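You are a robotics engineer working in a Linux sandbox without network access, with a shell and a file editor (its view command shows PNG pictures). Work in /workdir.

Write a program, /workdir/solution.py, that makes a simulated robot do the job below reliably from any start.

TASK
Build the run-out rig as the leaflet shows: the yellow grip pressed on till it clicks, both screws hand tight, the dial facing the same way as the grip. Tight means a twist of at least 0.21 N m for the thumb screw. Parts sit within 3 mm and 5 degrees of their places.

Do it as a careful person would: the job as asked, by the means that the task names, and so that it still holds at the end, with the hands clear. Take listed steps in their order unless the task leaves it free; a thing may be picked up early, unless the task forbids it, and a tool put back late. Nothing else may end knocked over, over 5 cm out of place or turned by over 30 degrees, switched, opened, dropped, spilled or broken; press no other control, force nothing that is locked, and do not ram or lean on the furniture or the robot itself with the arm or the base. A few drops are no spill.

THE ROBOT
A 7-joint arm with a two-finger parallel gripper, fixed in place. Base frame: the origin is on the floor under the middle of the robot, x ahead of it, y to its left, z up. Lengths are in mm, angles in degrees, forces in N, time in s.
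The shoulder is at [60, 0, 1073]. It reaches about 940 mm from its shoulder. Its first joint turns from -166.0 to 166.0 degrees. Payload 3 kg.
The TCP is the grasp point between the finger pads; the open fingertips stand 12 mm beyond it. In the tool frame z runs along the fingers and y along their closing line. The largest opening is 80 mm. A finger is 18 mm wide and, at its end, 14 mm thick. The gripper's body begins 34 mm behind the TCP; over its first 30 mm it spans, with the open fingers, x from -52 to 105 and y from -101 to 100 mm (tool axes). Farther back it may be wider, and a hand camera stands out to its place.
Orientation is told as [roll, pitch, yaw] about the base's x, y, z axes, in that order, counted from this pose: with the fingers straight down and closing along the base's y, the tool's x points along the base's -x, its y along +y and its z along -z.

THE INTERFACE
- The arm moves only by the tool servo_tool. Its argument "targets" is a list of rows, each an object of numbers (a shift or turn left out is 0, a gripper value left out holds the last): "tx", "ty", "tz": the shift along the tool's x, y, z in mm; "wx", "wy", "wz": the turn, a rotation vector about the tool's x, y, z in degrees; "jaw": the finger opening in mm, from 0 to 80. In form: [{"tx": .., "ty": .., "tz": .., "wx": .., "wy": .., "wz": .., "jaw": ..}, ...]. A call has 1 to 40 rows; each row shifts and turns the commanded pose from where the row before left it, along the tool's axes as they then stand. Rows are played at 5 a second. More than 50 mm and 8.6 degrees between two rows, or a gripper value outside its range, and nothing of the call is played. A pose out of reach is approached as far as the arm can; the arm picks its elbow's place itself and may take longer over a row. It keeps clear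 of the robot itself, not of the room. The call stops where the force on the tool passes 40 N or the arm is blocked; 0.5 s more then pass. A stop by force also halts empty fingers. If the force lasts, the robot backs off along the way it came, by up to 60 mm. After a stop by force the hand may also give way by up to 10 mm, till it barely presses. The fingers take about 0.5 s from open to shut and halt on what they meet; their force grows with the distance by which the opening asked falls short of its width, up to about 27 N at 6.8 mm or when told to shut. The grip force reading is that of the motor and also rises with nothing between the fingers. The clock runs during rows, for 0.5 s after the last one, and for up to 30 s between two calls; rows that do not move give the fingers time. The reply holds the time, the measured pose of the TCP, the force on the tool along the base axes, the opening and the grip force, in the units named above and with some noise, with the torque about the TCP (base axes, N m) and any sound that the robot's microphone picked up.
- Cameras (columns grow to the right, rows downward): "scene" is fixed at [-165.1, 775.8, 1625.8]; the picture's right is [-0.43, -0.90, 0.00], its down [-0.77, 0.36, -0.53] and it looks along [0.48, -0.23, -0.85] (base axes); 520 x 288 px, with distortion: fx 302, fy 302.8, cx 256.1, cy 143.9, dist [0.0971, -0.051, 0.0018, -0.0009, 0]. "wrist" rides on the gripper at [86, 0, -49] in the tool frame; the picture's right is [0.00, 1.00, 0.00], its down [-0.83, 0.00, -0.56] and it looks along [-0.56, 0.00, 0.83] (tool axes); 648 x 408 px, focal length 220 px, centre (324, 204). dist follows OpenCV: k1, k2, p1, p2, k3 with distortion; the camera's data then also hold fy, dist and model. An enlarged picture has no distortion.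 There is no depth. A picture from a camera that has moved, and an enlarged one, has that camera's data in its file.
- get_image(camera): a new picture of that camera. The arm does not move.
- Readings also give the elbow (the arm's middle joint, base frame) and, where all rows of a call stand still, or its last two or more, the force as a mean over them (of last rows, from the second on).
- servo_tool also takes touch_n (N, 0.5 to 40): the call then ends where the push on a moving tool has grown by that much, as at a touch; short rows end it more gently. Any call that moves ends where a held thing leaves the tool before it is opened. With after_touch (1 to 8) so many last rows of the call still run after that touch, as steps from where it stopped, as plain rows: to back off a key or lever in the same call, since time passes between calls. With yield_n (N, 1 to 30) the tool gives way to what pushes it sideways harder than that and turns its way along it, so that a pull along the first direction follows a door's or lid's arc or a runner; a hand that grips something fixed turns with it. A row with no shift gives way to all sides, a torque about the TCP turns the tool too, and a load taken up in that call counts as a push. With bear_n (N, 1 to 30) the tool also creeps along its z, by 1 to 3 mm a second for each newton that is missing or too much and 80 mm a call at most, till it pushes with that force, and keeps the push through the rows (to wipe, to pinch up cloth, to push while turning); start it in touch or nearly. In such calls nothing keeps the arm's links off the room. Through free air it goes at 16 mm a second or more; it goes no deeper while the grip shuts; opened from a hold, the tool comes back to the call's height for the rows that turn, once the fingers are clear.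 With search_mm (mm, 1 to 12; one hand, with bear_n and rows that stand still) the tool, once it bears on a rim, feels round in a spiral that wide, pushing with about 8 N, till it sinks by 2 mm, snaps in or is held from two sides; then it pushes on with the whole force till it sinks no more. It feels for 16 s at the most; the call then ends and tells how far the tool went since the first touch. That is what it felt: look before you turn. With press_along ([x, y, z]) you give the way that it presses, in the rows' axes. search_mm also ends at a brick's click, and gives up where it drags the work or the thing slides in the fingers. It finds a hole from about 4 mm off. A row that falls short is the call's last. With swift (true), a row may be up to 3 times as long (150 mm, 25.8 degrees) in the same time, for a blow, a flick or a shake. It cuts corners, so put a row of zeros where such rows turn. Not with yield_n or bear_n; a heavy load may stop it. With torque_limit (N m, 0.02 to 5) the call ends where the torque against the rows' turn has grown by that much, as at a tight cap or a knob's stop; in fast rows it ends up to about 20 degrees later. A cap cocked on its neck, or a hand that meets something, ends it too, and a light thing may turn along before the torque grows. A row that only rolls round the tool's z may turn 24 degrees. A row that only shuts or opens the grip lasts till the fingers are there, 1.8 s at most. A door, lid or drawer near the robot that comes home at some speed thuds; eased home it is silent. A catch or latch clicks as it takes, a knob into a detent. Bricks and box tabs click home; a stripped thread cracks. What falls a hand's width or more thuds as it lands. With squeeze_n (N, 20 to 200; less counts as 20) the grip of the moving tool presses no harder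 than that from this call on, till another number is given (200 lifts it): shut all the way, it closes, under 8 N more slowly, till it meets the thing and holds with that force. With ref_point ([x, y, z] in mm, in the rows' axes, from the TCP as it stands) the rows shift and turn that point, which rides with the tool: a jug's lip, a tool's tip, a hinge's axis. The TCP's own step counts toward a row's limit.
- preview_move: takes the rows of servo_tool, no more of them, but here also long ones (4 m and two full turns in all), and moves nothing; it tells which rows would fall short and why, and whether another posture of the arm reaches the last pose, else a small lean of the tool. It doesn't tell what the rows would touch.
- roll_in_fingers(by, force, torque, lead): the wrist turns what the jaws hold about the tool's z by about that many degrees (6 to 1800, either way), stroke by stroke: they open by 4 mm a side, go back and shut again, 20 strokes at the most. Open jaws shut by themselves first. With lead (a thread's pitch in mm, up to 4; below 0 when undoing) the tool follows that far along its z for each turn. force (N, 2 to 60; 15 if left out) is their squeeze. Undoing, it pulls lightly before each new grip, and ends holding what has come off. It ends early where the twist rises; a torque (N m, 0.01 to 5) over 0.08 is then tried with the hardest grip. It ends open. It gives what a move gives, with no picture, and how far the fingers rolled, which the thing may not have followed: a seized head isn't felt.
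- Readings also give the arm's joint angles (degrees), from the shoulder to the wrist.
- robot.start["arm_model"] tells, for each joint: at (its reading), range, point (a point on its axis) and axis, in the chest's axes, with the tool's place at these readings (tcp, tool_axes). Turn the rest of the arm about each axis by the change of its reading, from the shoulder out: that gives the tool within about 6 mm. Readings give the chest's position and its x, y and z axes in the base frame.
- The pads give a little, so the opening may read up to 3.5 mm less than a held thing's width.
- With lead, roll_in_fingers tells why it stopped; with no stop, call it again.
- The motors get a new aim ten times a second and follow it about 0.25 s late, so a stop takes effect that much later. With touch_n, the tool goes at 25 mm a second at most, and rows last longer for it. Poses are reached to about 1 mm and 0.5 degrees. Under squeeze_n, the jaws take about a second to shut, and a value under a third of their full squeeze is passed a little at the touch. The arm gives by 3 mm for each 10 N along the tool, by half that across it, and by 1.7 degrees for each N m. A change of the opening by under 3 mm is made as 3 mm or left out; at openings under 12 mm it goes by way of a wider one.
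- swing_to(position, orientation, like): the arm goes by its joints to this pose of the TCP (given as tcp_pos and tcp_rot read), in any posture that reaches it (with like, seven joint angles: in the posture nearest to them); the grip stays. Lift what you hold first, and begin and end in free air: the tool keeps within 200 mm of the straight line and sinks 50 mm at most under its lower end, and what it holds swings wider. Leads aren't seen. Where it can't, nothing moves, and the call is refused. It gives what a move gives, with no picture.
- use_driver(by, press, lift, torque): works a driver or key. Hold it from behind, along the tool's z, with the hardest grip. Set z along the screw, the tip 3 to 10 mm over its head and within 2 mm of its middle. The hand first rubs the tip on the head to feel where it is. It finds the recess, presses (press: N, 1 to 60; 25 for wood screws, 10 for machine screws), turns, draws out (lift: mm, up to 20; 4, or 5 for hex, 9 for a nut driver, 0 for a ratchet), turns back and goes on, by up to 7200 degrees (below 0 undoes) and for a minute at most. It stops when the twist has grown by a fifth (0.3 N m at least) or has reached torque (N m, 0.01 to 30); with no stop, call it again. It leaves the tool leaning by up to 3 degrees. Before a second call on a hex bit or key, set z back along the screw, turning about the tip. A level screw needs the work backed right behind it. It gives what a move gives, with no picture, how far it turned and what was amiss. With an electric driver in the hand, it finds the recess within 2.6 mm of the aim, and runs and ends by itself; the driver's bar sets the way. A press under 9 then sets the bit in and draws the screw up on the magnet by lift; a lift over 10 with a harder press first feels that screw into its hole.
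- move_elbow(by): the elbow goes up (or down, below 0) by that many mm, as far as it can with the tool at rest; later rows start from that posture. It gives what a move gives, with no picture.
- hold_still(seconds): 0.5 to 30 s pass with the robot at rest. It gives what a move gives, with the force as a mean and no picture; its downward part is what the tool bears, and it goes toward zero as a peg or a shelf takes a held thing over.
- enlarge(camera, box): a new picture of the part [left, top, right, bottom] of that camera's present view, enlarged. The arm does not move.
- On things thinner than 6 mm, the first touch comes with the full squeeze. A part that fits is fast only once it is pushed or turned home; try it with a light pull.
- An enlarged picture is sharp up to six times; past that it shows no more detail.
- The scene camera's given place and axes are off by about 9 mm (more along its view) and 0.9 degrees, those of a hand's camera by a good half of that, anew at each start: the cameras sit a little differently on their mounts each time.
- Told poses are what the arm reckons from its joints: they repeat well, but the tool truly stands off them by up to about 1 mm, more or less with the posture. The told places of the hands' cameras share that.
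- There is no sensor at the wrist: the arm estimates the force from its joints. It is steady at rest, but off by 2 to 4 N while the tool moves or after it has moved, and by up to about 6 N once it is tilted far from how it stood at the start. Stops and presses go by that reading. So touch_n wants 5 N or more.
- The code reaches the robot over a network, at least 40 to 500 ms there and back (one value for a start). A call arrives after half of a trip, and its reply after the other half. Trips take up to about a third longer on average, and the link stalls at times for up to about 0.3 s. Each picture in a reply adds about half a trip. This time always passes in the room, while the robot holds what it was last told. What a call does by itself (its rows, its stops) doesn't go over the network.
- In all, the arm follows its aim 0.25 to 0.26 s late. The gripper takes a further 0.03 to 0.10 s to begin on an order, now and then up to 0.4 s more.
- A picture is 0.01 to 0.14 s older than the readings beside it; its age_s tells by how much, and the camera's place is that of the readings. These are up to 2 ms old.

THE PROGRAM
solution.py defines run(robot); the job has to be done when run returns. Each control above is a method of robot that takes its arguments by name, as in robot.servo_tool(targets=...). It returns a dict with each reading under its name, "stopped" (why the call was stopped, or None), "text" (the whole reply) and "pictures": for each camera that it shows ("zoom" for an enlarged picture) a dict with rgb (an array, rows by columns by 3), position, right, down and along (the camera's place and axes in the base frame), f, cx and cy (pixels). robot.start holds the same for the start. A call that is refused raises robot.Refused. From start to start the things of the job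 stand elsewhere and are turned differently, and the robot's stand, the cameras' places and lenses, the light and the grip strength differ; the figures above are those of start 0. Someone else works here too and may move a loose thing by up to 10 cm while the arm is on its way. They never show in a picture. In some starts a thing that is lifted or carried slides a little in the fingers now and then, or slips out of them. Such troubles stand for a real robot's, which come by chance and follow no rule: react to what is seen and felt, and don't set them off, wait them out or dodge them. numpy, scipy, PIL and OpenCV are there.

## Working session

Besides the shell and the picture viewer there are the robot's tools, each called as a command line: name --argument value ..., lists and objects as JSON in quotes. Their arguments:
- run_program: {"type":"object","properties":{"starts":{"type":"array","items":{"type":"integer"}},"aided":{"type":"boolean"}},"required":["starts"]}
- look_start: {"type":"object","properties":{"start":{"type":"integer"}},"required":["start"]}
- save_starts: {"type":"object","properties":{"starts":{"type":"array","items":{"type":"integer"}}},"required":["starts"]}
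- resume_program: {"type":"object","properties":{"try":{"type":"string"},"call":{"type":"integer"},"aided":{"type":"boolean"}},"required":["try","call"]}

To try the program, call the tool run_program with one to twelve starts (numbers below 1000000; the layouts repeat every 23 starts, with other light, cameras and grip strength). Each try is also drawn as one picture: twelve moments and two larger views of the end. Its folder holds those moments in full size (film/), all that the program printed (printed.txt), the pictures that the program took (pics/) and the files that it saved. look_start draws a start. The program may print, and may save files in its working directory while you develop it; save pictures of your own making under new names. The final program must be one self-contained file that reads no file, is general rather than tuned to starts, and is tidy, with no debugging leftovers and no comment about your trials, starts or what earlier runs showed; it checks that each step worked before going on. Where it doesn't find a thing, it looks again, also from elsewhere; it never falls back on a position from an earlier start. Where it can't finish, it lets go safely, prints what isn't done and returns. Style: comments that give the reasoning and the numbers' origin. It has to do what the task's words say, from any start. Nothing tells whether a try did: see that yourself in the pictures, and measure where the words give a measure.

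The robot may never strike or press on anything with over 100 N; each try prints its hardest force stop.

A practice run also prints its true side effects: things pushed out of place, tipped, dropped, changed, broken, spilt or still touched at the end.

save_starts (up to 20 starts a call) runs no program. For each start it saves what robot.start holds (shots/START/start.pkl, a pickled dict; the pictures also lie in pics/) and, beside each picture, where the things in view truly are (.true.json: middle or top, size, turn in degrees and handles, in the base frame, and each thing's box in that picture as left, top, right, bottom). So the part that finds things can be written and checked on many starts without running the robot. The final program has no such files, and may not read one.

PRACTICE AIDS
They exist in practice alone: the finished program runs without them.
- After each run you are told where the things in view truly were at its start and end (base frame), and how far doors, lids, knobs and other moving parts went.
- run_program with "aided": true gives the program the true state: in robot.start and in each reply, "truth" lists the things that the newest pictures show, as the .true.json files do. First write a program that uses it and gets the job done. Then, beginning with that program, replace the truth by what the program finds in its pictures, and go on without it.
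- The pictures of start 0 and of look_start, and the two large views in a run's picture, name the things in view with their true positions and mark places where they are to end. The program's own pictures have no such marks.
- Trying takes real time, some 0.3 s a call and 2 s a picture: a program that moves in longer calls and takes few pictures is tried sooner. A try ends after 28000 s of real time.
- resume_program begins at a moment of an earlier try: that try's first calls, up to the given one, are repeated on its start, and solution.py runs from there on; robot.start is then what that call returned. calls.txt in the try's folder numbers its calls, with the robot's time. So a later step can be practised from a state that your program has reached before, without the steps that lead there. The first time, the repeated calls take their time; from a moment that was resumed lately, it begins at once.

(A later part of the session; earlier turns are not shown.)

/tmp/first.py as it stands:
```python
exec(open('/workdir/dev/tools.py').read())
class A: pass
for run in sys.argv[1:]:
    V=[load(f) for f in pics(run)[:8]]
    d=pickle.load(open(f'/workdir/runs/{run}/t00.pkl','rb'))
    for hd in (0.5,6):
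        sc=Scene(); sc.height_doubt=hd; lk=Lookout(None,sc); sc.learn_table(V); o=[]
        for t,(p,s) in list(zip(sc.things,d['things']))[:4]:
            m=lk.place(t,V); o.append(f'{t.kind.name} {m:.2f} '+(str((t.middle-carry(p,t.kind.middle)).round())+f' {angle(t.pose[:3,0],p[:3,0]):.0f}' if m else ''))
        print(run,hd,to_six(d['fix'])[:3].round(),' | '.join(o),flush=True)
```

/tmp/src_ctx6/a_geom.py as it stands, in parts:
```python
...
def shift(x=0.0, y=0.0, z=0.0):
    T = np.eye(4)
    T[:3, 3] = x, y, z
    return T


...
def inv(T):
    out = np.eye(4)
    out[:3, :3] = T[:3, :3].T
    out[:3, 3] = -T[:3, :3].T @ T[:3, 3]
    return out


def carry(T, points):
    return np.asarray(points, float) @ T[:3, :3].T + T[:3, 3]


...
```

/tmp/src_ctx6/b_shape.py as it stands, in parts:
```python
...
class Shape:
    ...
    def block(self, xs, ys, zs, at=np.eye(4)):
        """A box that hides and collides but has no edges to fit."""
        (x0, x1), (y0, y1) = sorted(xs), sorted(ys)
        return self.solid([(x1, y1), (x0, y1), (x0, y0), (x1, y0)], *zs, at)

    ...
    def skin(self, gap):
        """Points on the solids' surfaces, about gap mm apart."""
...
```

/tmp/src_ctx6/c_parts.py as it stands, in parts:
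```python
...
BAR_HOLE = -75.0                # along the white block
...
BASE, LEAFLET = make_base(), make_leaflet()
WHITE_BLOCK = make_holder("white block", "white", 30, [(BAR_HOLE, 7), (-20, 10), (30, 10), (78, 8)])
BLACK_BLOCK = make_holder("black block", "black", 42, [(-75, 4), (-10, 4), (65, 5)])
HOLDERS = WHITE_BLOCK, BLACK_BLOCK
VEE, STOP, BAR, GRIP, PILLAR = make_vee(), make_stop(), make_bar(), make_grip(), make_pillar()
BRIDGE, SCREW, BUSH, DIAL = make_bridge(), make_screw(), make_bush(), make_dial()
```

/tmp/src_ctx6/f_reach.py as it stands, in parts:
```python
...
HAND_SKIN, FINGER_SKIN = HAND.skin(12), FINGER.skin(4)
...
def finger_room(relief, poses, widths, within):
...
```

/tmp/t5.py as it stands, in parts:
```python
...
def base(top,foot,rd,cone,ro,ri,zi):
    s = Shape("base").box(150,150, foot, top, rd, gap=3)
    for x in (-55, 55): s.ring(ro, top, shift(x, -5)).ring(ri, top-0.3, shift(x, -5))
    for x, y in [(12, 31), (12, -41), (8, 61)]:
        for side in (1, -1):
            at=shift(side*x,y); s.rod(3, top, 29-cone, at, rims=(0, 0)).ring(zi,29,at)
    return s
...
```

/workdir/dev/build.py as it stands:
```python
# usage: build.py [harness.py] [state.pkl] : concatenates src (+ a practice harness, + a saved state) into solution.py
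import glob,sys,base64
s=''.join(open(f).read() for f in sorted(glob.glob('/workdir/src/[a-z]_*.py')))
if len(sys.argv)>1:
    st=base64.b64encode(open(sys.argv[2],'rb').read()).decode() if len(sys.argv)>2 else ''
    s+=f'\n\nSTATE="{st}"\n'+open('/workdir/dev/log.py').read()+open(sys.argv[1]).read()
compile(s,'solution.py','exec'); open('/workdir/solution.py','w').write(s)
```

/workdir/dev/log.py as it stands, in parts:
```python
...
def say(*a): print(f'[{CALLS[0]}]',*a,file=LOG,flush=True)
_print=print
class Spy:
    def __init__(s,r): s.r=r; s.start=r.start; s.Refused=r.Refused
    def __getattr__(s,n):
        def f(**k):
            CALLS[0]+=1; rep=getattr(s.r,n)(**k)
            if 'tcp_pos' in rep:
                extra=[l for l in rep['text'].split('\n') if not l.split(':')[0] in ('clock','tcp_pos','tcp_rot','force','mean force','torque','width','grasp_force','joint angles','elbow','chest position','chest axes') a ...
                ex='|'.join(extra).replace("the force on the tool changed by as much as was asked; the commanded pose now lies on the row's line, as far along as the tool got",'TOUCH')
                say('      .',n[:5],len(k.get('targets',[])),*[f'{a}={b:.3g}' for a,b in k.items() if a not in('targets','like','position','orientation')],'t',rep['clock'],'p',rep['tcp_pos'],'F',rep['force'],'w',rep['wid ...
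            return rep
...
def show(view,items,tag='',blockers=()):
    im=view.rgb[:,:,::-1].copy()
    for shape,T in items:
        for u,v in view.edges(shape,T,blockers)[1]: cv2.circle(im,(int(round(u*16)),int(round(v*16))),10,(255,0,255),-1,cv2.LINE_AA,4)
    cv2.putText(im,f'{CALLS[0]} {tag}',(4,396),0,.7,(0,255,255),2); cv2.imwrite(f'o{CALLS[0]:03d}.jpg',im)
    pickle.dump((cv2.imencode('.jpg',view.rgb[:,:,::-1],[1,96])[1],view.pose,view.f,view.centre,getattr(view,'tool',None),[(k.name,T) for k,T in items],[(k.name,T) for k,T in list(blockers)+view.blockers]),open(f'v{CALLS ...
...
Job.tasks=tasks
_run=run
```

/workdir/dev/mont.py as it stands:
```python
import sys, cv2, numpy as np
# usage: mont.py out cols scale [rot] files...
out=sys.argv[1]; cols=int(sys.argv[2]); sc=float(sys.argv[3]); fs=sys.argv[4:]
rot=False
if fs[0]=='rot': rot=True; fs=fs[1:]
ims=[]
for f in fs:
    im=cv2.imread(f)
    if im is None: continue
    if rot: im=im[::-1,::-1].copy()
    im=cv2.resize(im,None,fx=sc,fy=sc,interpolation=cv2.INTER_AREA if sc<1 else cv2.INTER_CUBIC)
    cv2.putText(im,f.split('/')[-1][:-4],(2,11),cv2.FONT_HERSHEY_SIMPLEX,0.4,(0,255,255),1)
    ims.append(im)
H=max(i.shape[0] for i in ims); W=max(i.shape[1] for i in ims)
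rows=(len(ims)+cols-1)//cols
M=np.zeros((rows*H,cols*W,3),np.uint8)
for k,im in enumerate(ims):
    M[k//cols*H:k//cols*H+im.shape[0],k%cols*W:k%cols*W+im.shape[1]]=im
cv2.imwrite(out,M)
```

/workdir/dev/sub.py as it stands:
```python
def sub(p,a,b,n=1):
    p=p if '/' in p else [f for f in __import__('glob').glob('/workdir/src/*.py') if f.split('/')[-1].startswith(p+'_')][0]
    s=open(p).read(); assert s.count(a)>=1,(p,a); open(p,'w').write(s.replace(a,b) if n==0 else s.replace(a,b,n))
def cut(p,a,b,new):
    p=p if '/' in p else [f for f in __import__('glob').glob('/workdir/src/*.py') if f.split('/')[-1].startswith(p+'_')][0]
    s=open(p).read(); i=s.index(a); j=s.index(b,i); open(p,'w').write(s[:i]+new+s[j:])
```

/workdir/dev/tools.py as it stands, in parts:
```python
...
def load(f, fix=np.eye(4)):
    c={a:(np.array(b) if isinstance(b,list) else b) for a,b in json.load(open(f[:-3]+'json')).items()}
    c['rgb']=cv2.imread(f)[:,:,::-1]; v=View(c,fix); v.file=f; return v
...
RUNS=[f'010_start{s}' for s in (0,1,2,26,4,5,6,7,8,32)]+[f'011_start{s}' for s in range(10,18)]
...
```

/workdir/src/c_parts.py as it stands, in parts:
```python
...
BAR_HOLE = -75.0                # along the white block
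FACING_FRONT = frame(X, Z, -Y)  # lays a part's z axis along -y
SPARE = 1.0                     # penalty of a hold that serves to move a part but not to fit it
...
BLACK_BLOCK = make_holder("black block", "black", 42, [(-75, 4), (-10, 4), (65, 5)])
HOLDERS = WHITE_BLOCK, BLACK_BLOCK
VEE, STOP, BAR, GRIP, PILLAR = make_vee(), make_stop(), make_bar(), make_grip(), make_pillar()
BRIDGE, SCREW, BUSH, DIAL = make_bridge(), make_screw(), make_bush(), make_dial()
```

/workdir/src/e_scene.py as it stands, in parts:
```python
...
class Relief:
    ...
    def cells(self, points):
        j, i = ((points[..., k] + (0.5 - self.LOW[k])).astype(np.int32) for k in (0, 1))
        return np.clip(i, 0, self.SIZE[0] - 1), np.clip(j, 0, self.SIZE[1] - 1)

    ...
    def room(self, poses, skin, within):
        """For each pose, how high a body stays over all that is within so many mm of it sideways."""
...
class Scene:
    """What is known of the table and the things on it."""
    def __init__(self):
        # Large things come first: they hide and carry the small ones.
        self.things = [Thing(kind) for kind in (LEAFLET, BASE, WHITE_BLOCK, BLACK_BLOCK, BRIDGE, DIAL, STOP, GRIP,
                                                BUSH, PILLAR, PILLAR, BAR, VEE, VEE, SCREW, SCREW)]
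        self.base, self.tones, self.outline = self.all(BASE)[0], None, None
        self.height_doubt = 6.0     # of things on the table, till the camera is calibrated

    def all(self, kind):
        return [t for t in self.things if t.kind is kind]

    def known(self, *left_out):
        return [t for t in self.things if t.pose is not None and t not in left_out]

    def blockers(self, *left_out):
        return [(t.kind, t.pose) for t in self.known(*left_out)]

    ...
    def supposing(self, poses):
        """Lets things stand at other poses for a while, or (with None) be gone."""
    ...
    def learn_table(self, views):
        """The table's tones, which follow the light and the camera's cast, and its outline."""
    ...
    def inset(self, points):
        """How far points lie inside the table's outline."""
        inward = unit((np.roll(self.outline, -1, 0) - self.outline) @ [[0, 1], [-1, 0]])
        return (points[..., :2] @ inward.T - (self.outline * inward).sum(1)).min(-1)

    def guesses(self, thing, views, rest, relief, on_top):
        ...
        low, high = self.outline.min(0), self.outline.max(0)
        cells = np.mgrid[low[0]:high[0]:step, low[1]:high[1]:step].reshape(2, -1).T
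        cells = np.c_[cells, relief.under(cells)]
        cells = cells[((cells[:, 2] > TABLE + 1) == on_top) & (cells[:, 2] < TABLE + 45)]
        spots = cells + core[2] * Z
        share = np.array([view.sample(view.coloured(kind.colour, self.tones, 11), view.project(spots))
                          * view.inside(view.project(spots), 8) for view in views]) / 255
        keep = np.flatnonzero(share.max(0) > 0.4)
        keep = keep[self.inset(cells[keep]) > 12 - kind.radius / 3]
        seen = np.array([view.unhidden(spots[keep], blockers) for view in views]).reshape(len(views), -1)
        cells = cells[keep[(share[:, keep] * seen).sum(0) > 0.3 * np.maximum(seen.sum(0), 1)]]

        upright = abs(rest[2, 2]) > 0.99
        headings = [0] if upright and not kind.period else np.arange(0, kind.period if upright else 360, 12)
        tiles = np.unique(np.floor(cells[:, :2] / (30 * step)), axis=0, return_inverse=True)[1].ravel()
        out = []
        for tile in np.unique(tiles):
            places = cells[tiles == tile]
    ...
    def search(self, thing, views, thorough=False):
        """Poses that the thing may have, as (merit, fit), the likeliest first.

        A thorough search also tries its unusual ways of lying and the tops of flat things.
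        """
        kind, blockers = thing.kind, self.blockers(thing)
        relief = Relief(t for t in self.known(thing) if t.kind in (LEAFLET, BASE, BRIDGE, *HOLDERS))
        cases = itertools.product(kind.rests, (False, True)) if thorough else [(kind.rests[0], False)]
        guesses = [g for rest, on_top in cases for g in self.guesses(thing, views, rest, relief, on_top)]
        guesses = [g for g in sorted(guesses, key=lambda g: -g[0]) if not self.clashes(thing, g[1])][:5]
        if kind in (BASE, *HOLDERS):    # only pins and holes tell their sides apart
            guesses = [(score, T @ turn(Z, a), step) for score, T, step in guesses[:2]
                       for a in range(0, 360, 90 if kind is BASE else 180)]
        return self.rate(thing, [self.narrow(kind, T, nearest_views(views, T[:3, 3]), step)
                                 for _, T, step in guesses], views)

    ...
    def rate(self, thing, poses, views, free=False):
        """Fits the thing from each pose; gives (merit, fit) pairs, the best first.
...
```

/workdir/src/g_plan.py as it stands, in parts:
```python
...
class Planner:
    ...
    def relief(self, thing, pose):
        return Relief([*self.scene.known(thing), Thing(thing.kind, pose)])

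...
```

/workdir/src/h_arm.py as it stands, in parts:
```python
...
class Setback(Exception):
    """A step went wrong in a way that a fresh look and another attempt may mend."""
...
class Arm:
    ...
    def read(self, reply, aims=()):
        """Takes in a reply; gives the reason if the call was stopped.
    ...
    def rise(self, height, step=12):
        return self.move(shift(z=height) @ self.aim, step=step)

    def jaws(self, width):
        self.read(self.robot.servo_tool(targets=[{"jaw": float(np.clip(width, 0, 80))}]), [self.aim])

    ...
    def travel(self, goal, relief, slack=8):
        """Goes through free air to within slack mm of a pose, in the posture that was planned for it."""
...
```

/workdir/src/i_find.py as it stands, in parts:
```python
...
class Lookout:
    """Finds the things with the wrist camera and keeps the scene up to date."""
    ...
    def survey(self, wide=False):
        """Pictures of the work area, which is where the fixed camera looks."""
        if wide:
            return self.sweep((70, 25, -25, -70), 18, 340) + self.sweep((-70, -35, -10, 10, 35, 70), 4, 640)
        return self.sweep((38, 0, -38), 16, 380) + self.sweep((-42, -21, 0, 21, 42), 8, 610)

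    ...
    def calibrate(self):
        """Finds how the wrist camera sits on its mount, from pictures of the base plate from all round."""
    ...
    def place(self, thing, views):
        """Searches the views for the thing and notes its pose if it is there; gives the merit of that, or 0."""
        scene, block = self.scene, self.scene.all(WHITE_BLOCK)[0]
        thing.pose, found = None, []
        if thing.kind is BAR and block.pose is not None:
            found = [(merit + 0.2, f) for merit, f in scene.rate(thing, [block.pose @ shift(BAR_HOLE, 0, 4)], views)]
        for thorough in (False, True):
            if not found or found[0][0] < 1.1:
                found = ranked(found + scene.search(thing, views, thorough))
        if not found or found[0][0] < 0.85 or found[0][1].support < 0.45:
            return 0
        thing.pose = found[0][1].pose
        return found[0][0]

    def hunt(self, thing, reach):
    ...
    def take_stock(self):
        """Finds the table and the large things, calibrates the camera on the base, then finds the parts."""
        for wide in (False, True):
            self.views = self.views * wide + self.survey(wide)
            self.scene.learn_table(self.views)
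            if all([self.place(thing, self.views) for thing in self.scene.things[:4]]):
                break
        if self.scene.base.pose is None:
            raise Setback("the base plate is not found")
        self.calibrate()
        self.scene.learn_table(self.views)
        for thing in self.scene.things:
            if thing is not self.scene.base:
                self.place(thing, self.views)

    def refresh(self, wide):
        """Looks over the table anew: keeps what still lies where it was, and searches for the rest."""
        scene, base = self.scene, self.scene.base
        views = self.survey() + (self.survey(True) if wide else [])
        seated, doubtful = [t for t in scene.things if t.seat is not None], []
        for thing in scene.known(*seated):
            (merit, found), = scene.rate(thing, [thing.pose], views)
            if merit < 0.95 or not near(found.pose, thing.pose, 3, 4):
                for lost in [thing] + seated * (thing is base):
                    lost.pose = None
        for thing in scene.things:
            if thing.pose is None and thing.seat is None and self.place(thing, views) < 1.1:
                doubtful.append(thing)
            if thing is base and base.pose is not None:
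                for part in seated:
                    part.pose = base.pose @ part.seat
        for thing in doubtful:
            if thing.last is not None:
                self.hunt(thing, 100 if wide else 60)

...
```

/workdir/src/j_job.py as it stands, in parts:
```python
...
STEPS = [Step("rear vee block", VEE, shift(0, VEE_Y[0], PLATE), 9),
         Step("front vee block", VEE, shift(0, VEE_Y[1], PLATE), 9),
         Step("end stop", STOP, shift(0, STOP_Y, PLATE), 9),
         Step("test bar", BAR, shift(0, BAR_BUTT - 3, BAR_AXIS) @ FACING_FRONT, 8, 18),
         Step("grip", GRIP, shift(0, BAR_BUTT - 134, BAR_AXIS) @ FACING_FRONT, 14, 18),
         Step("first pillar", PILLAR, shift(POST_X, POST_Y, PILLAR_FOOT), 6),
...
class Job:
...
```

```bash
cd /workdir; for r in 025_start33 025_start38 025_start37 025_start39 024_start13 024_start31 024_start35 024_start46; do echo $r; grep "place leaflet" runs/$r/log.txt | sed 's/  */ /g'; n=${r#*start}; python3 - <<E
import json,glob
for f in glob.glob('/workdir/shots/$((n%23))/pics/*scene*.true.json'):
    d=json.load(open(f)); d=d if isinstance(d,list) else d.get('things',d)
    print('  true',[(t.get('centre'),t.get('turn',t.get('yaw'))) for t in d if 'leaflet' in t['name']])
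E
done
```

```text
025_start33
[18] place leaflet ([654.0, 729.0, 872.0], [0.0, -0.0, 1.0], '1.33 0.86')
[28] place leaflet ([986.0, 6.0, 870.0], [-0.0, 0.0, 1.0], '1.23 0.74')
  true []
025_start38
[18] place leaflet ([530.0, 632.0, 871.0], [-0.0, 0.0, 1.0], '1.16 0.69')
[42] place leaflet NOT FOUND
[59] place leaflet ([532.0, 635.0, 871.0], [0.0, -0.0, 1.0], '1.12 0.75')
[70] place leaflet ([527.0, 630.0, 874.0], [0.0, -0.0, 1.0], '1.45 0.95')
  true []
025_start37
[17] place leaflet ([961.0, -79.0, 872.0], [-0.0, 0.0, 1.0], '1.15 0.75')
[27] place leaflet ([780.0, 578.0, 872.0], [0.0, -0.0, 1.0], '1.33 0.84')
  true []
025_start39
[18] place leaflet ([970.0, 87.0, 873.0], [0.0, 0.0, 1.0], '1.43 0.93')
[28] place leaflet ([972.0, 89.0, 872.0], [0.0, -0.0, 1.0], '1.09 0.61')
[485] place leaflet ([972.0, 89.0, 873.0], [0.0, -0.0, 1.0], '0.94 0.46')
[1119] place leaflet ([969.0, 88.0, 874.0], [-0.0, 0.0, 1.0], '1.32 0.81')
  true []
024_start13
[19] place leaflet (array([798. , 201.2, 871.6]), array([0., 0., 1.]), '1.11 0.60')
[51] place leaflet (array([793.8, 205.8, 871.5]), array([0., 0., 1.]), '1.15 0.65')
[61] place leaflet (array([798.4, 197.7, 874.4]), array([-0., -0., 1.]), '1.47 0.95')
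  true []
024_start31
[22] place leaflet (array([521.8, 709.6, 871.2]), array([ 0., -0., 1.]), '1.26 0.78')
[32] place leaflet (array([526.9, 709. , 873.3]), array([-0., 0., 1.]), '1.46 0.95')
  true []
024_start35
[22] place leaflet (array([582.8, 754.2, 871.8]), array([-0., 0., 1.]), '1.27 0.80')
[33] place leaflet (array([582.3, 761.8, 872.9]), array([-0., 0., 1.]), '1.43 0.94')
[453] place leaflet (array([582. , 761.9, 872.9]), array([-0., 0., 1.]), '1.43 0.94')
  true []
024_start46
[22] place leaflet (array([583.5, 826.8, 872.1]), array([ 0., -0., 1.]), '1.37 0.91')
[32] place leaflet (array([582.2, 829.7, 871.8]), array([ 0., -0., 1.]), '1.35 0.90')
  true []
```

```bash
cd /workdir; python3 dev/mont.py pics/m.png 4 0.6 $(ls runs/025_start33/pics/*zoom.png | head -8)
```

```text
(no output)
```

View /workdir/pics/m.png

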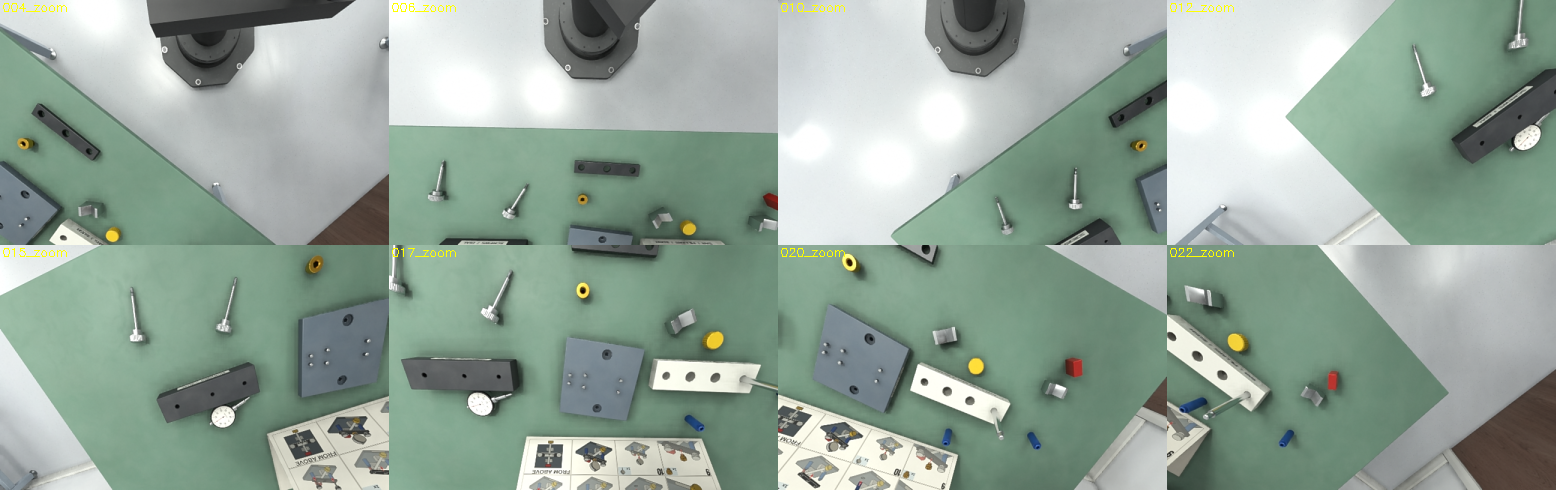

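```bash
cd /workdir; cat > /tmp/inset.py <<'E'
exec(open('/workdir/dev/tools.py').read())
for run in RUNS:
    d=pickle.load(open(f'/workdir/dev/scenes/scene_{run}.pkl','rb')); sc=Scene(); sc.tones,sc.outline,fix=d[-3:]
    print(run,[ (n[:5],round(float(sc.inset(carry(p,t.kind.core))))) for t,(n,p) in list(zip(sc.things,d))[:4]], 'min part',min(round(float(sc.inset(carry(p,t.kind.core)))) for t,(n,p) in list(zip(sc.things,d))[4:] if p is not None))
for f in sorted(glob.glob('/workdir/runs/02[2-5]*/t00.pkl')):
    d=pickle.load(open(f,'rb')); sc=Scene(); sc.outline=d['outline']
    print(f[14:25],[(t.kind.name[:5],round(float(sc.inset(carry(p,t.kind.core))))) for t,(p,s) in list(zip(sc.things,d['things']))[:4] if p is not None])
E
python3 /tmp/inset.py; cat dev/det.py; grep -h "confirm" runs/02[2-5]*/log.txt | python3 -c "
import sys,re
for l in sys.stdin:
    m=re.search(r'n \d+ \[([^\]]*)\]',l)
    if m and max(abs(float(x)) for x in m[1].split())>8: print(l.strip()[:110])"
```

```text
010_start0 [('leafl', 139), ('base', 294), ('white', 175), ('black', 285)] min part 9
010_start1 [('leafl', 211), ('base', 249), ('white', 165), ('black', 286)] min part 47
010_start2 [('leafl', 184), ('base', 303), ('white', 271), ('black', 291)] min part 23
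010_start26 [('leafl', 231), ('base', 223), ('white', 295), ('black', 290)] min part 78
010_start4 [('leafl', 171), ('base', 223), ('white', 295), ('black', 277)] min part 86
010_start5 [('leafl', 216), ('base', 144), ('white', 297), ('black', 279)] min part 17
010_start6 [('leafl', 242), ('base', 258), ('white', 322), ('black', 227)] min part 2
010_start7 [('leafl', 182), ('base', 130), ('white', 247), ('black', 294)] min part 68
010_start8 [('leafl', 254), ('base', 212), ('white', 306), ('black', 285)] min part 25
010_start32 [('leafl', 150), ('base', 310), ('white', 285), ('black', 288)] min part 23
011_start10 [('leafl', 182), ('base', 299), ('white', 282), ('black', 288)] min part 77
011_start11 [('leafl', 217), ('base', 161), ('white', 319), ('black', 283)] min part 35
011_start12 [('leafl', 172), ('base', 172), ('white', 289), ('black', 285)] min part 47
011_start13 [('leafl', 213), ('base', 188), ('white', 298), ('black', 294)] min part 83
011_start14 [('leafl', 191), ('base', 293), ('white', 328), ('black', 303)] min part 33
011_start15 [('leafl', 236), ('base', 171), ('white', 268), ('black', 283)] min part 44
011_start16 [('leafl', 199), ('base', 140), ('white', 258), ('black', 216)] min part 2
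011_start17 [('leafl', 213), ('base', 180), ('white', 295), ('black', 279)] min part 7
022_start0/ [('leafl', 180), ('base', 301), ('white', 219), ('black', 290)]
022_start1/ [('leafl', 220), ('base', 253), ('white', 167), ('black', 289)]
022_start7/ [('leafl', 233), ('base', 123), ('white', 240), ('black', 288)]
022_start9/ [('leafl', 195), ('base', 306), ('white', 277), ('black', 287)]
024_start13 [('leafl', 228), ('base', 178), ('white', 288), ('black', 286)]
024_start31 [('leafl', 231), ('base', 215), ('white', 309), ('black', 286)]
024_start35 [('leafl', 187), ('base', 176), ('white', 305), ('black', 288)]
024_start46 [('leafl', 139), ('base', 301), ('white', 219), ('black', 292)]
025_start33 [('leafl', -12), ('base', 300), ('white', 282), ('black', 290)]
025_start37 [('leafl', 175), ('base', 299), ('white', 336), ('black', 308)]
025_start38 [('leafl', 248), ('base', 166), ('white', 265), ('black', 287)]
025_start39 [('leafl', 239), ('base', 145), ('white', 263), ('black', 218)]
exec(open('/workdir/dev/tools.py').read())
import time
def alltruth(run):
    s=int(run.split('start')[1]); d={}
    for t in json.load(open(f'/workdir/shots/{s}/pics/000_scene.true.json'))['things']+truth(run): d[(t['name'],tuple(t['centre']))]=t
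    return list(d.values())
for run in [RUNS[int(a)] for a in sys.argv[1:]]:
    S,C=survey(run); tr=alltruth(run); sc=Scene(); sc.learn_table(S); out=[]; t00=time.time()
    fix=pickle.load(open(f'/tmp/scene_{run}.pkl','rb'))[-1]
    for v in S+C: v.pose=v.told@fix
    for th in sc.things:
        t0=time.time(); f=sc.search(th,S) if th.kind is not BAR else sc.rate(th,[sc.all(WHITE_BLOCK)[0].pose@shift(x,0,4) for x in (-75,75)],S)
        if not f or f[0][0]<(1.05 if th.kind is not BAR else 0.7): f=sc.search(th,S,True)
        if not f: out.append(f'{th.kind.name}:NONE'); continue
        th.pose=f[0][1].pose
        c=[t for t in tr if NAMES[t['name']] is th.kind]
        e=min([np.linalg.norm(th.middle-t['centre']) for t in c],default=-1)
        nxt=[m for m,r in f if np.linalg.norm(carry(r.pose,th.kind.middle)-th.middle)>25]
        
        if f[0][0]<1.2 or e>4 or time.time()-t0>8 or (nxt and nxt[0]>1.05 and (th is sc.all(th.kind)[-1])): out.append(f'{th.kind.name[:5]}:{f[0][0]:.2f}/{f[0][1].support:.2f}/{nxt[0] if nxt else 0:.2f} e{e:.0f}{"!!!" if e>6 else ""} {time.time()-t0:.0f}s')
    print(run,round(time.time()-t00),' | '.join(out),flush=True)
    pickle.dump([(t.kind.name,t.pose) for t in sc.things]+[sc.tones,sc.outline,fix],open(f'/tmp/scene_{run}.pkl','wb'))
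    sheet([overlay(v,sc.blockers(),1) for v in S],3,f'/tmp/det_{run}.png')
[126]   confirm test bar merit 0.99 sup 0.47 n 249 [-24.5   5.8   0. ]
[126]   confirm test bar merit 0.98 sup 0.48 n 252 [-24.4   5.8   0.1]
[128]   confirm test bar merit 1.02 sup 0.59 n 250 [-25.7   3.2  -0.1]
[128]   confirm test bar merit 1.04 sup 0.61 n 250 [-27.1   3.5  -0.2]
[534]   confirm bush merit 1.03 sup 0.59 n 138 [-4.7  9.7 -0.1]
[117]   confirm test bar merit 1.10 pf 0.54 n 148 [ 38.7 -42.4 -72. ] [ 0.2 -1.   0. ]
[119]   confirm test bar merit 1.20 pf 0.70 n 114 [ 39.8 -42.  -71.9] [ 0.1 -1.  -0. ]
[121]   confirm test bar merit 0.22 pf 0.00 n 0 [ 39.8 -41.9 -71.9] [ 0.1 -1.  -0. ]
[137]   confirm test bar merit 0.88 pf 0.49 n 215 [-18.2 -23.4  31.1] [ 0.5 -0.9  0. ]
[139]   confirm test bar merit 0.60 pf 0.35 n 242 [-23.7 -30.9  33.3] [ 0.5 -0.9  0. ]
[141]   confirm test bar merit 0.70 pf 0.43 n 177 [-97.8 -38.6  32. ] [-0.5  0.9 -0. ]
```

```bash
cd /workdir; python3 - <<'E'
exec(open('dev/sub.py').read())
sub('e','''        keep = keep[self.inset(cells[keep]) > 12 - kind.radius / 3]
''','''        # The floor beyond the table's edge has the colours of the large things, which stand well inside it.
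        keep = keep[self.inset(cells[keep]) > (60 if kind in FIXTURES else 12 - kind.radius / 3)]
''')
sub('c','''HOLDERS = WHITE_BLOCK, BLACK_BLOCK
''','''HOLDERS = WHITE_BLOCK, BLACK_BLOCK
FIXTURES = LEAFLET, BASE, *HOLDERS
''')
sub('e','''for kind in (LEAFLET, BASE, WHITE_BLOCK, BLACK_BLOCK, BRIDGE, DIAL, STOP, GRIP,
                                                BUSH, PILLAR, PILLAR, BAR, VEE, VEE, SCREW, SCREW)]''','''for kind in (*FIXTURES, BRIDGE, DIAL, STOP, GRIP, BUSH, PILLAR, PILLAR,
                                                BAR, VEE, VEE, SCREW, SCREW)]''')
sub('e','if t.kind in (LEAFLET, BASE, BRIDGE, *HOLDERS))','if t.kind in (*FIXTURES, BRIDGE))')
sub('i','''        thing.pose, found = None, []
        if thing.kind is BAR''','''        found = []
        if thing.kind is BAR''')
sub('i','''            if all([self.place(thing, self.views) for thing in self.scene.things[:4]]):
''','''            if all([self.place(thing, self.views) for thing in self.scene.things if thing.kind in FIXTURES]):
''')
sub('i','''        for thing in scene.known(*seated):
''','''        for thing in scene.known(*seated, *scene.all(LEAFLET)):
''')
E
sed -n '/def take_stock/,/def confirm/p' src/i_find.py; OMP_NUM_THREADS=1 python3 /tmp/first.py 025_start38 025_start33 025_start37
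```

```text
    def take_stock(self):
        """Finds the table and the large things, calibrates the camera on the base, then finds the parts."""
        for wide in (False, True):
            self.views = self.views * wide + self.survey(wide)
            self.scene.learn_table(self.views)
            if all([self.place(thing, self.views) for thing in self.scene.things if thing.kind in FIXTURES]):
                break
        if self.scene.base.pose is None:
            raise Setback("the base plate is not found")
        self.calibrate()
        self.scene.learn_table(self.views)
        for thing in self.scene.things:
            if thing is not self.scene.base:
                self.place(thing, self.views)

    def refresh(self, wide):
        """Looks over the table anew: keeps what still lies where it was, and searches for the rest."""
        scene, base = self.scene, self.scene.base
        views = self.survey() + (self.survey(True) if wide else [])
        seated, doubtful = [t for t in scene.things if t.seat is not None], []
        for thing in scene.known(*seated, *scene.all(LEAFLET)):
            (merit, found), = scene.rate(thing, [thing.pose], views)
            if merit < 0.95 or not near(found.pose, thing.pose, 3, 4):
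                for lost in [thing] + seated * (thing is base):
                    lost.pose = None
        for thing in scene.things:
            if thing.pose is None and thing.seat is None and self.place(thing, views) < 1.1:
                doubtful.append(thing)
            if thing is base and base.pose is not None:
                for part in seated:
                    part.pose = base.pose @ part.seat
        for thing in doubtful:
            if thing.last is not None:
                self.hunt(thing, 100 if wide else 60)

    def confirm(self, thing):
025_start38 0.5 [ -1.   2. -14.] leaflet 1.14 [ 3.  1. -3.] 1 | base 0.89 [ 1. -0.  0.] 0 | white block 0.00  | black block 0.00 
025_start38 6 [ -1.   2. -14.] leaflet 1.13 [-72.  81. -11.] 0 | base 1.07 [ 2. -1. -8.] 0 | white block 1.29 [  2.   2. -18.] 0 | black block 0.00 
025_start33 0.5 [-1.  5.  4.] leaflet 1.33 [-332.  723.    1.] 90 | base 1.38 [-2. -5.  4.] 0 | white block 1.33 [ 1. -5.  4.] 0 | black block 1.42 [-4. -6.  4.] 0
025_start33 6 [-1.  5.  4.] leaflet 1.39 [-331.  716.    8.] 90 | base 1.38 [-2. -5.  5.] 0 | white block 1.39 [ 0. -6.  6.] 0 | black block 1.44 [-4. -6.  5.] 0
025_start37 0.5 [ 1. -1. -7.] leaflet 1.13 [ 0.  2. -1.] 0 | base 1.15 [ 2.  4. -2.] 0 | white block 1.10 [ 1.  3. -2.] 0 | black block 1.16 [-1.  4.  0.] 0
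025_start37 6 [ 1. -1. -7.] leaflet 1.08 [ 1.  2. -2.] 0 | base 1.17 [ 2.  4. -3.] 0 | white block 1.07 [ 1.  4. -3.] 0 | black block 1.16 [ 0.  3. -3.] 0
```

```bash
cd /workdir; for r in 025_start33 025_start37 025_start39 024_start46; do echo $r; grep -E "place (base|white|test)" runs/$r/log.txt | head -4 | sed 's/  */ /g' | cut -c1-70; awk -F'[][]' '$2>=18 && $2<=32' runs/$r/log.txt | grep ' \. servo' | sed 's/  */ /g' | cut -c1-70 | head -6; done
```

```text
025_start33
[18] place base ([525.0, 528.0, 759.0], [-0.0, 0.0, 1.0], '1.38 0.76')
[18] place white block ([367.0, 662.0, 759.0], [-0.0, -0.0, 1.0], '1.3
[28] place white block ([367.0, 667.0, 755.0], [-0.0, -0.0, 1.0], '1.3
[28] place test bar ([316.0, 721.0, 818.0], [-0.0, -0.0, 1.0], '0.98 0
[19] . servo 17 t 45.9 p [440.9, 430.9, 929.4] F [-0.5, 0.2, 0.4] w 80
[21] . servo 16 t 51.1 p [421.4, 573.0, 929.3] F [-1.2, -0.2, -0.3] w 
[23] . servo 28 t 58.6 p [583.7, 412.0, 929.4] F [-0.5, -0.4, 0.4] w 8
[25] . servo 16 t 63.9 p [568.5, 539.9, 959.0] F [0.6, 0.0, 0.2] w 80.
[27] . servo 13 t 68.5 p [671.6, 428.7, 879.3] F [-3.1, -0.2, 0.9] w 8
[29] . servo 1 t 99.5 p [671.3, 429.0, 879.4] F [-3.1, 0.1, 1.1] w 80.
025_start37
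[17] place base ([574.0, 418.0, 752.0], [0.0, -0.0, 1.0], '1.17 0.53')
[17] place white block ([435.0, 608.0, 755.0], [-0.0, -0.0, 1.0], '1.0
[27] place white block ([435.0, 605.0, 756.0], [-0.0, -0.0, 1.0], '1.4
[27] place test bar ([379.0, 656.0, 819.0], [-0.0, -0.0, 1.0], '1.03 0
[18] . servo 22 t 51.9 p [473.5, 371.2, 922.3] F [-1.8, 1.7, -0.6] w 8
[20] . servo 16 t 57.7 p [491.7, 514.8, 922.4] F [0.0, 0.1, -0.5] w 80
[22] . servo 28 t 65.8 p [607.1, 316.9, 923.2] F [-0.7, 1.8, 1.0] w 80
[24] . servo 14 t 71.3 p [692.5, 430.4, 920.7] F [0.2, 0.3, 0.6] w 80.
[26] . servo 11 t 76.2 p [633.8, 533.2, 920.9] F [-1.2, 0.3, 2.1] w 80
[28] . servo 1 t 107.6 p [634.0, 533.0, 921.0] F [-0.9, 0.3, 1.9] w 80
025_start39
[18] place base ([592.0, 56.0, 754.0], [0.0, 0.0, 1.0], '1.41 0.77')
[18] place white block ([712.0, 345.0, 755.0], [-0.0, 0.0, 1.0], '1.49
[28] place white block ([713.0, 346.0, 755.0], [0.0, 0.0, 1.0], '1.16 
[28] place test bar ([701.0, 421.0, 818.0], [0.0, 0.0, 1.0], '0.87 0.4
[19] . servo 19 t 46.1 p [484.4, 63.1, 924.3] F [-1.4, 0.0, 0.7] w 80.
[21] . servo 16 t 51.5 p [572.3, 177.7, 924.3] F [-1.8, -0.8, 0.2] w 8
[23] . servo 28 t 59.3 p [572.4, -51.0, 924.5] F [0.0, 0.3, 0.6] w 80.
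[25] . servo 14 t 64.3 p [705.7, 3.8, 924.5] F [-0.3, -0.2, 0.9] w 80.
[27] . servo 12 t 68.9 p [749.8, 148.0, 873.3] F [0.6, -0.8, 0.7] w 80
[29] . servo 1 t 100.0 p [749.8, 147.8, 873.4] F [0.6, -0.7, 0.7] w 80
024_start46
[22] place base (array([479.5, 578.4, 751. ]), array([-0., -0., 1.]), 
[22] place white block (array([339.6, 818.8, 756.4]), array([-0., -0.,
[32] place white block (array([334.2, 824.5, 756.3]), array([-0., -0.,
[32] place test bar (array([281.8, 877.3, 819.5]), array([-0., -0., 1.
[19] . servo 10 t 28.0 p [67.1, 687.7, 1109.4] F [0.6, -0.1, -1.4] w 8
[21] . servo 10 t 30.9 p [-179.6, 644.3, 1109.2] F [-0.1, -0.6, -1.7] 
[23] . servo 21 t 46.8 p [385.2, 490.2, 921.2] F [-0.5, 1.1, -1.0] w 8
[25] . servo 16 t 52.0 p [527.8, 471.8, 921.1] F [-1.0, 0.1, -1.3] w 8
[27] . servo 16 t 57.0 p [512.8, 599.8, 951.2] F [0.0, -0.9, -1.0] w 8
[29] . servo 38 t 66.5 p [365.9, 632.4, 920.8] F [0.9, 0.5, -0.1] w 80
```

```bash
cd /workdir; python3 - <<'E'
exec(open('dev/sub.py').read())
sub('i','''        if not found or found[0][0] < 0.85 or found[0][1].support < 0.45:
            return 0
''','''        if not found or found[0][0] < 0.85 or found[0][1].support < 0.45:
            if thing.kind is not LEAFLET:       # even a rough place of the leaflet keeps the arm off it
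                thing.pose = None
            return 0
''')
cut('i','        for wide in (False, True):\n            self.views','    def refresh','''        scene = self.scene
        (block,), (bar,) = scene.all(WHITE_BLOCK), scene.all(BAR)
        for wide in (False, True):
            self.views = self.views * wide + self.survey(wide)
            scene.learn_table(self.views)
            if all([self.place(thing, self.views) for thing in scene.things if thing.kind in FIXTURES]):
                break
        if scene.base.pose is None:
            raise Setback("the base plate is not found")
        # The bar, upright in its block, is the one part tall enough to be in the hand's way.
        with scene.supposing({} if block.pose is None else {bar: block.pose @ BAR_IN_BLOCK}):
            self.calibrate()
        scene.learn_table(self.views)
        for thing in scene.things:
            if thing is not scene.base:
                self.place(thing, self.views)

''')
sub('i','block.pose @ shift(BAR_HOLE, 0, 4)','block.pose @ BAR_IN_BLOCK')
sub('j','block.pose @ shift(BAR_HOLE, 0, 4)','block.pose @ BAR_IN_BLOCK')
sub('c','''FACING_FRONT =''','''BAR_IN_BLOCK = shift(BAR_HOLE, 0, 4)
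FACING_FRONT =''')
E
cat > dev/h6.py <<'E'
# forced drops over the rig: DROPS = kinds by start's layout slot
SKIP+=['tightening']
_fit_in=Job.fit_in; TODO={}; DICE=np.random.default_rng(1)
def fit_in(s,step,plan,seat):
    if TODO.get(step.name,0)>0:
        TODO[step.name]-=1; arm=s.arm; relief=s.look.relief()
        T=shift(*DICE.uniform(-35,35,2),0)@plan.goal@inv(arm.load.pose)
        T[2,3]+=max(25-relief.room((T@arm.load.pose)[None],arm.load.kind.skin(4),25)[0],25-relief.room(T[None],HAND_SKIN,25)[0],25-finger_room(relief,T[None],80,10)[0])
        arm.travel(T,relief); say('FORCED DROP',step.name,T[:3,3]); l=arm.load; arm.load=None; arm.jaws(l.width+20); arm.rise(40); arm.load=l
        l.pose=inv(arm.pose)@T@l.pose; arm.jaws(0); arm.jaws(0)
    return _fit_in(s,step,plan,seat)
Job.fit_in=fit_in
_hunt=Lookout.hunt
def hunt(s,thing,reach):
    cu=s.arm.close_up; got=[]; t=time.process_time()
    def close_up(*a): v=cu(*a); got.append((CALLS[0],v)); return v
    s.arm.close_up=close_up
    try: _hunt(s,thing,reach)
    finally: del s.arm.close_up
    c=CALLS[0]; T=thing.pose if thing.pose is not None else shift(*thing.last)
    for n,v in got: CALLS[0]=n; show(v,[(thing.kind,T)],'hunt '+('lost' if thing.pose is None else ''),s.scene.blockers(thing))
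    CALLS[0]=c; f=s.scene.rate(thing,[T],[v for n,v in got])[0]
    say('  hunt',thing.kind.name,'last',thing.last,'LOST' if thing.pose is None else (thing.middle,T[2,:3],thing.askew,f'{f[0]:.2f} {f[1].proof:.2f}'),f'cpu {time.process_time()-t:.0f}')
Lookout.hunt=hunt
def run(robot):
    global DICE
    k=int(abs(robot.start['pictures']['scene']['position'][0])*10); DICE=np.random.default_rng(k)
    names=[s.name for s in STEPS]; pick=PLAN[min(PLAN,key=lambda p:np.abs(np.array(p)-robot.start['pictures']['scene']['position']).sum())]
    for i in pick: TODO[names[i]]=TODO.get(names[i],0)+1
    say('drops',TODO); _run(robot)
E
python3 - <<'E'
import pickle
for s in (12,14,15,16):
    print(s,pickle.load(open(f'/workdir/shots/{s}/start.pkl','rb'))['pictures']['scene']['position'])
E
sed -n '/^_place/,/^Lookout.place/p' dev/log.py
```

```text
12 [ 597.1 -357.4 1814.3]
14 [-302.5  736.6 1370.6]
15 [ 531.8 -289.6 1515.4]
16 [ 174.4  615.9 1538.9]
_place=Lookout.place
def place(s,thing,views):
    r=_place(s,thing,views)
    if r: m,f=s.scene.rate(thing,[thing.pose],views)[0]
    say('  place',thing.kind.name,(thing.middle.round().tolist(),thing.pose[:3,2].round(1).tolist(),f'{m:.2f} {f.proof:.2f}') if r else 'NOT FOUND'); return r
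Lookout.place=place
```

```bash
cd /workdir; python3 - <<'E'
exec(open('dev/sub.py').read())
sub('dev/log.py',"            CALLS[0]+=1; rep=getattr(s.r,n)(**k)\n","            if time.time()-T0>LIMIT[0]: raise Late()\n            CALLS[0]+=1; rep=getattr(s.r,n)(**k); TRUTH[:]=rep.get('truth') or TRUTH\n")
sub('dev/log.py',"_print=print\n","_print=print; LIMIT=[4200]; TRUTH=[]\nclass Late(BaseException): pass\n")
sub('dev/log.py',"_run=run\n","_run0=run\ndef run(robot):\n    try: _run0(robot)\n    except Late: print('OUT OF TIME')\n_run=run\n")
sub('dev/h6.py',"def run(robot):","PLAN={(597.1,-357.4,1814.3):[0,1,2,3,4,5],(-302.5,736.6,1370.6):[4,5,6,7,10],(531.8,-289.6,1515.4):[0,7,8,9,11],(174.4,615.9,1538.9):[2,3,8,10,11]}\ndef run(robot):")
sub('dev/h6.py',"f'cpu {time.process_time()-t:.0f}')","f'cpu {time.process_time()-t:.0f}',[(t['name'],t['centre']) for t in TRUTH if isinstance(t,dict) and thing.kind.name.split()[-1] in t['name'].split()])")
E
python3 dev/build.py dev/h6.py; python3 - <<'E'
import json; d=json.load(open('/workdir/shots/0/pics/000_scene.true.json')); print(d.keys(), d['things'][0])
E
grep -n "truth" /workdir/runs/022_start0/solution.py | head -5
OMP_NUM_THREADS=1 timeout 500 python3 dev/plan.py 12 16 0
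```

```text
dict_keys(['time_s', 'things']) {'name': 'rig base', 'centre': [479.0, 578.0, 754.0], 'size': [150.0, 150.0, 29.0], 'yaw': 156.0, 'tilt': 0, 'foot_top_z': [740.0, 769.0], 'box': [205, 98, 248, 134]}
1947:        r=robot.get_image(camera='wrist'); ts=[t for t in r.get('truth',[]) if t['name']=='thumb screw' and np.linalg.norm(t['centre'][:2]-screw.middle[:2])<20]
1948:        return [(t['centre'][2],t['yaw']) for t in ts],[t['yaw'] for t in r.get('truth',[]) if t['name']=='rig base']
12 28 bloc 1>0(0.0)|bloc test bar63>27(2.7) 27>27(2.6)|grip 45>45(5.2) 1>0(0.2)|scre 8>8(4.5) 1>1(4.3) 37>45(1.3)|scre 37>45(1.4)|dial 27>63(4.6)|turn 100 [True, True, True]
16 21 bar 64>27(4.7)|grip 45>45(3.4)|pill 1>0(0.0)|pill 27>27(0.7)|scre 9>72(4.2)|scre 37>45(1.7)|dial 36>54(5.7)|turn 0 [True, True, True]
0 26 bloc 18>18(1.2)|grip 45>45(6.0) 18>18(0.6)|SETTLE 10|scre 17>8(9.1) 46>36(1.7)|scre 8>8(5.4) 37>45(1.5)|bush 9>9(0.5)|dial 36>54(5.1)|turn 140 [True, True, True]
```

```bash
cd /workdir; python3 - <<'E'
exec(open('dev/sub.py').read())
sub('dev/h6.py',"    finally: del s.arm.close_up\n","    finally: del s.arm.close_up\n    s.arm.robot.get_image(camera='wrist')\n")
sub('dev/h6.py',"(t['name'],t['centre'])","(t['centre'],t['tilt'])")
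E
python3 dev/build.py dev/h6.py
```

```text
(no output)
```

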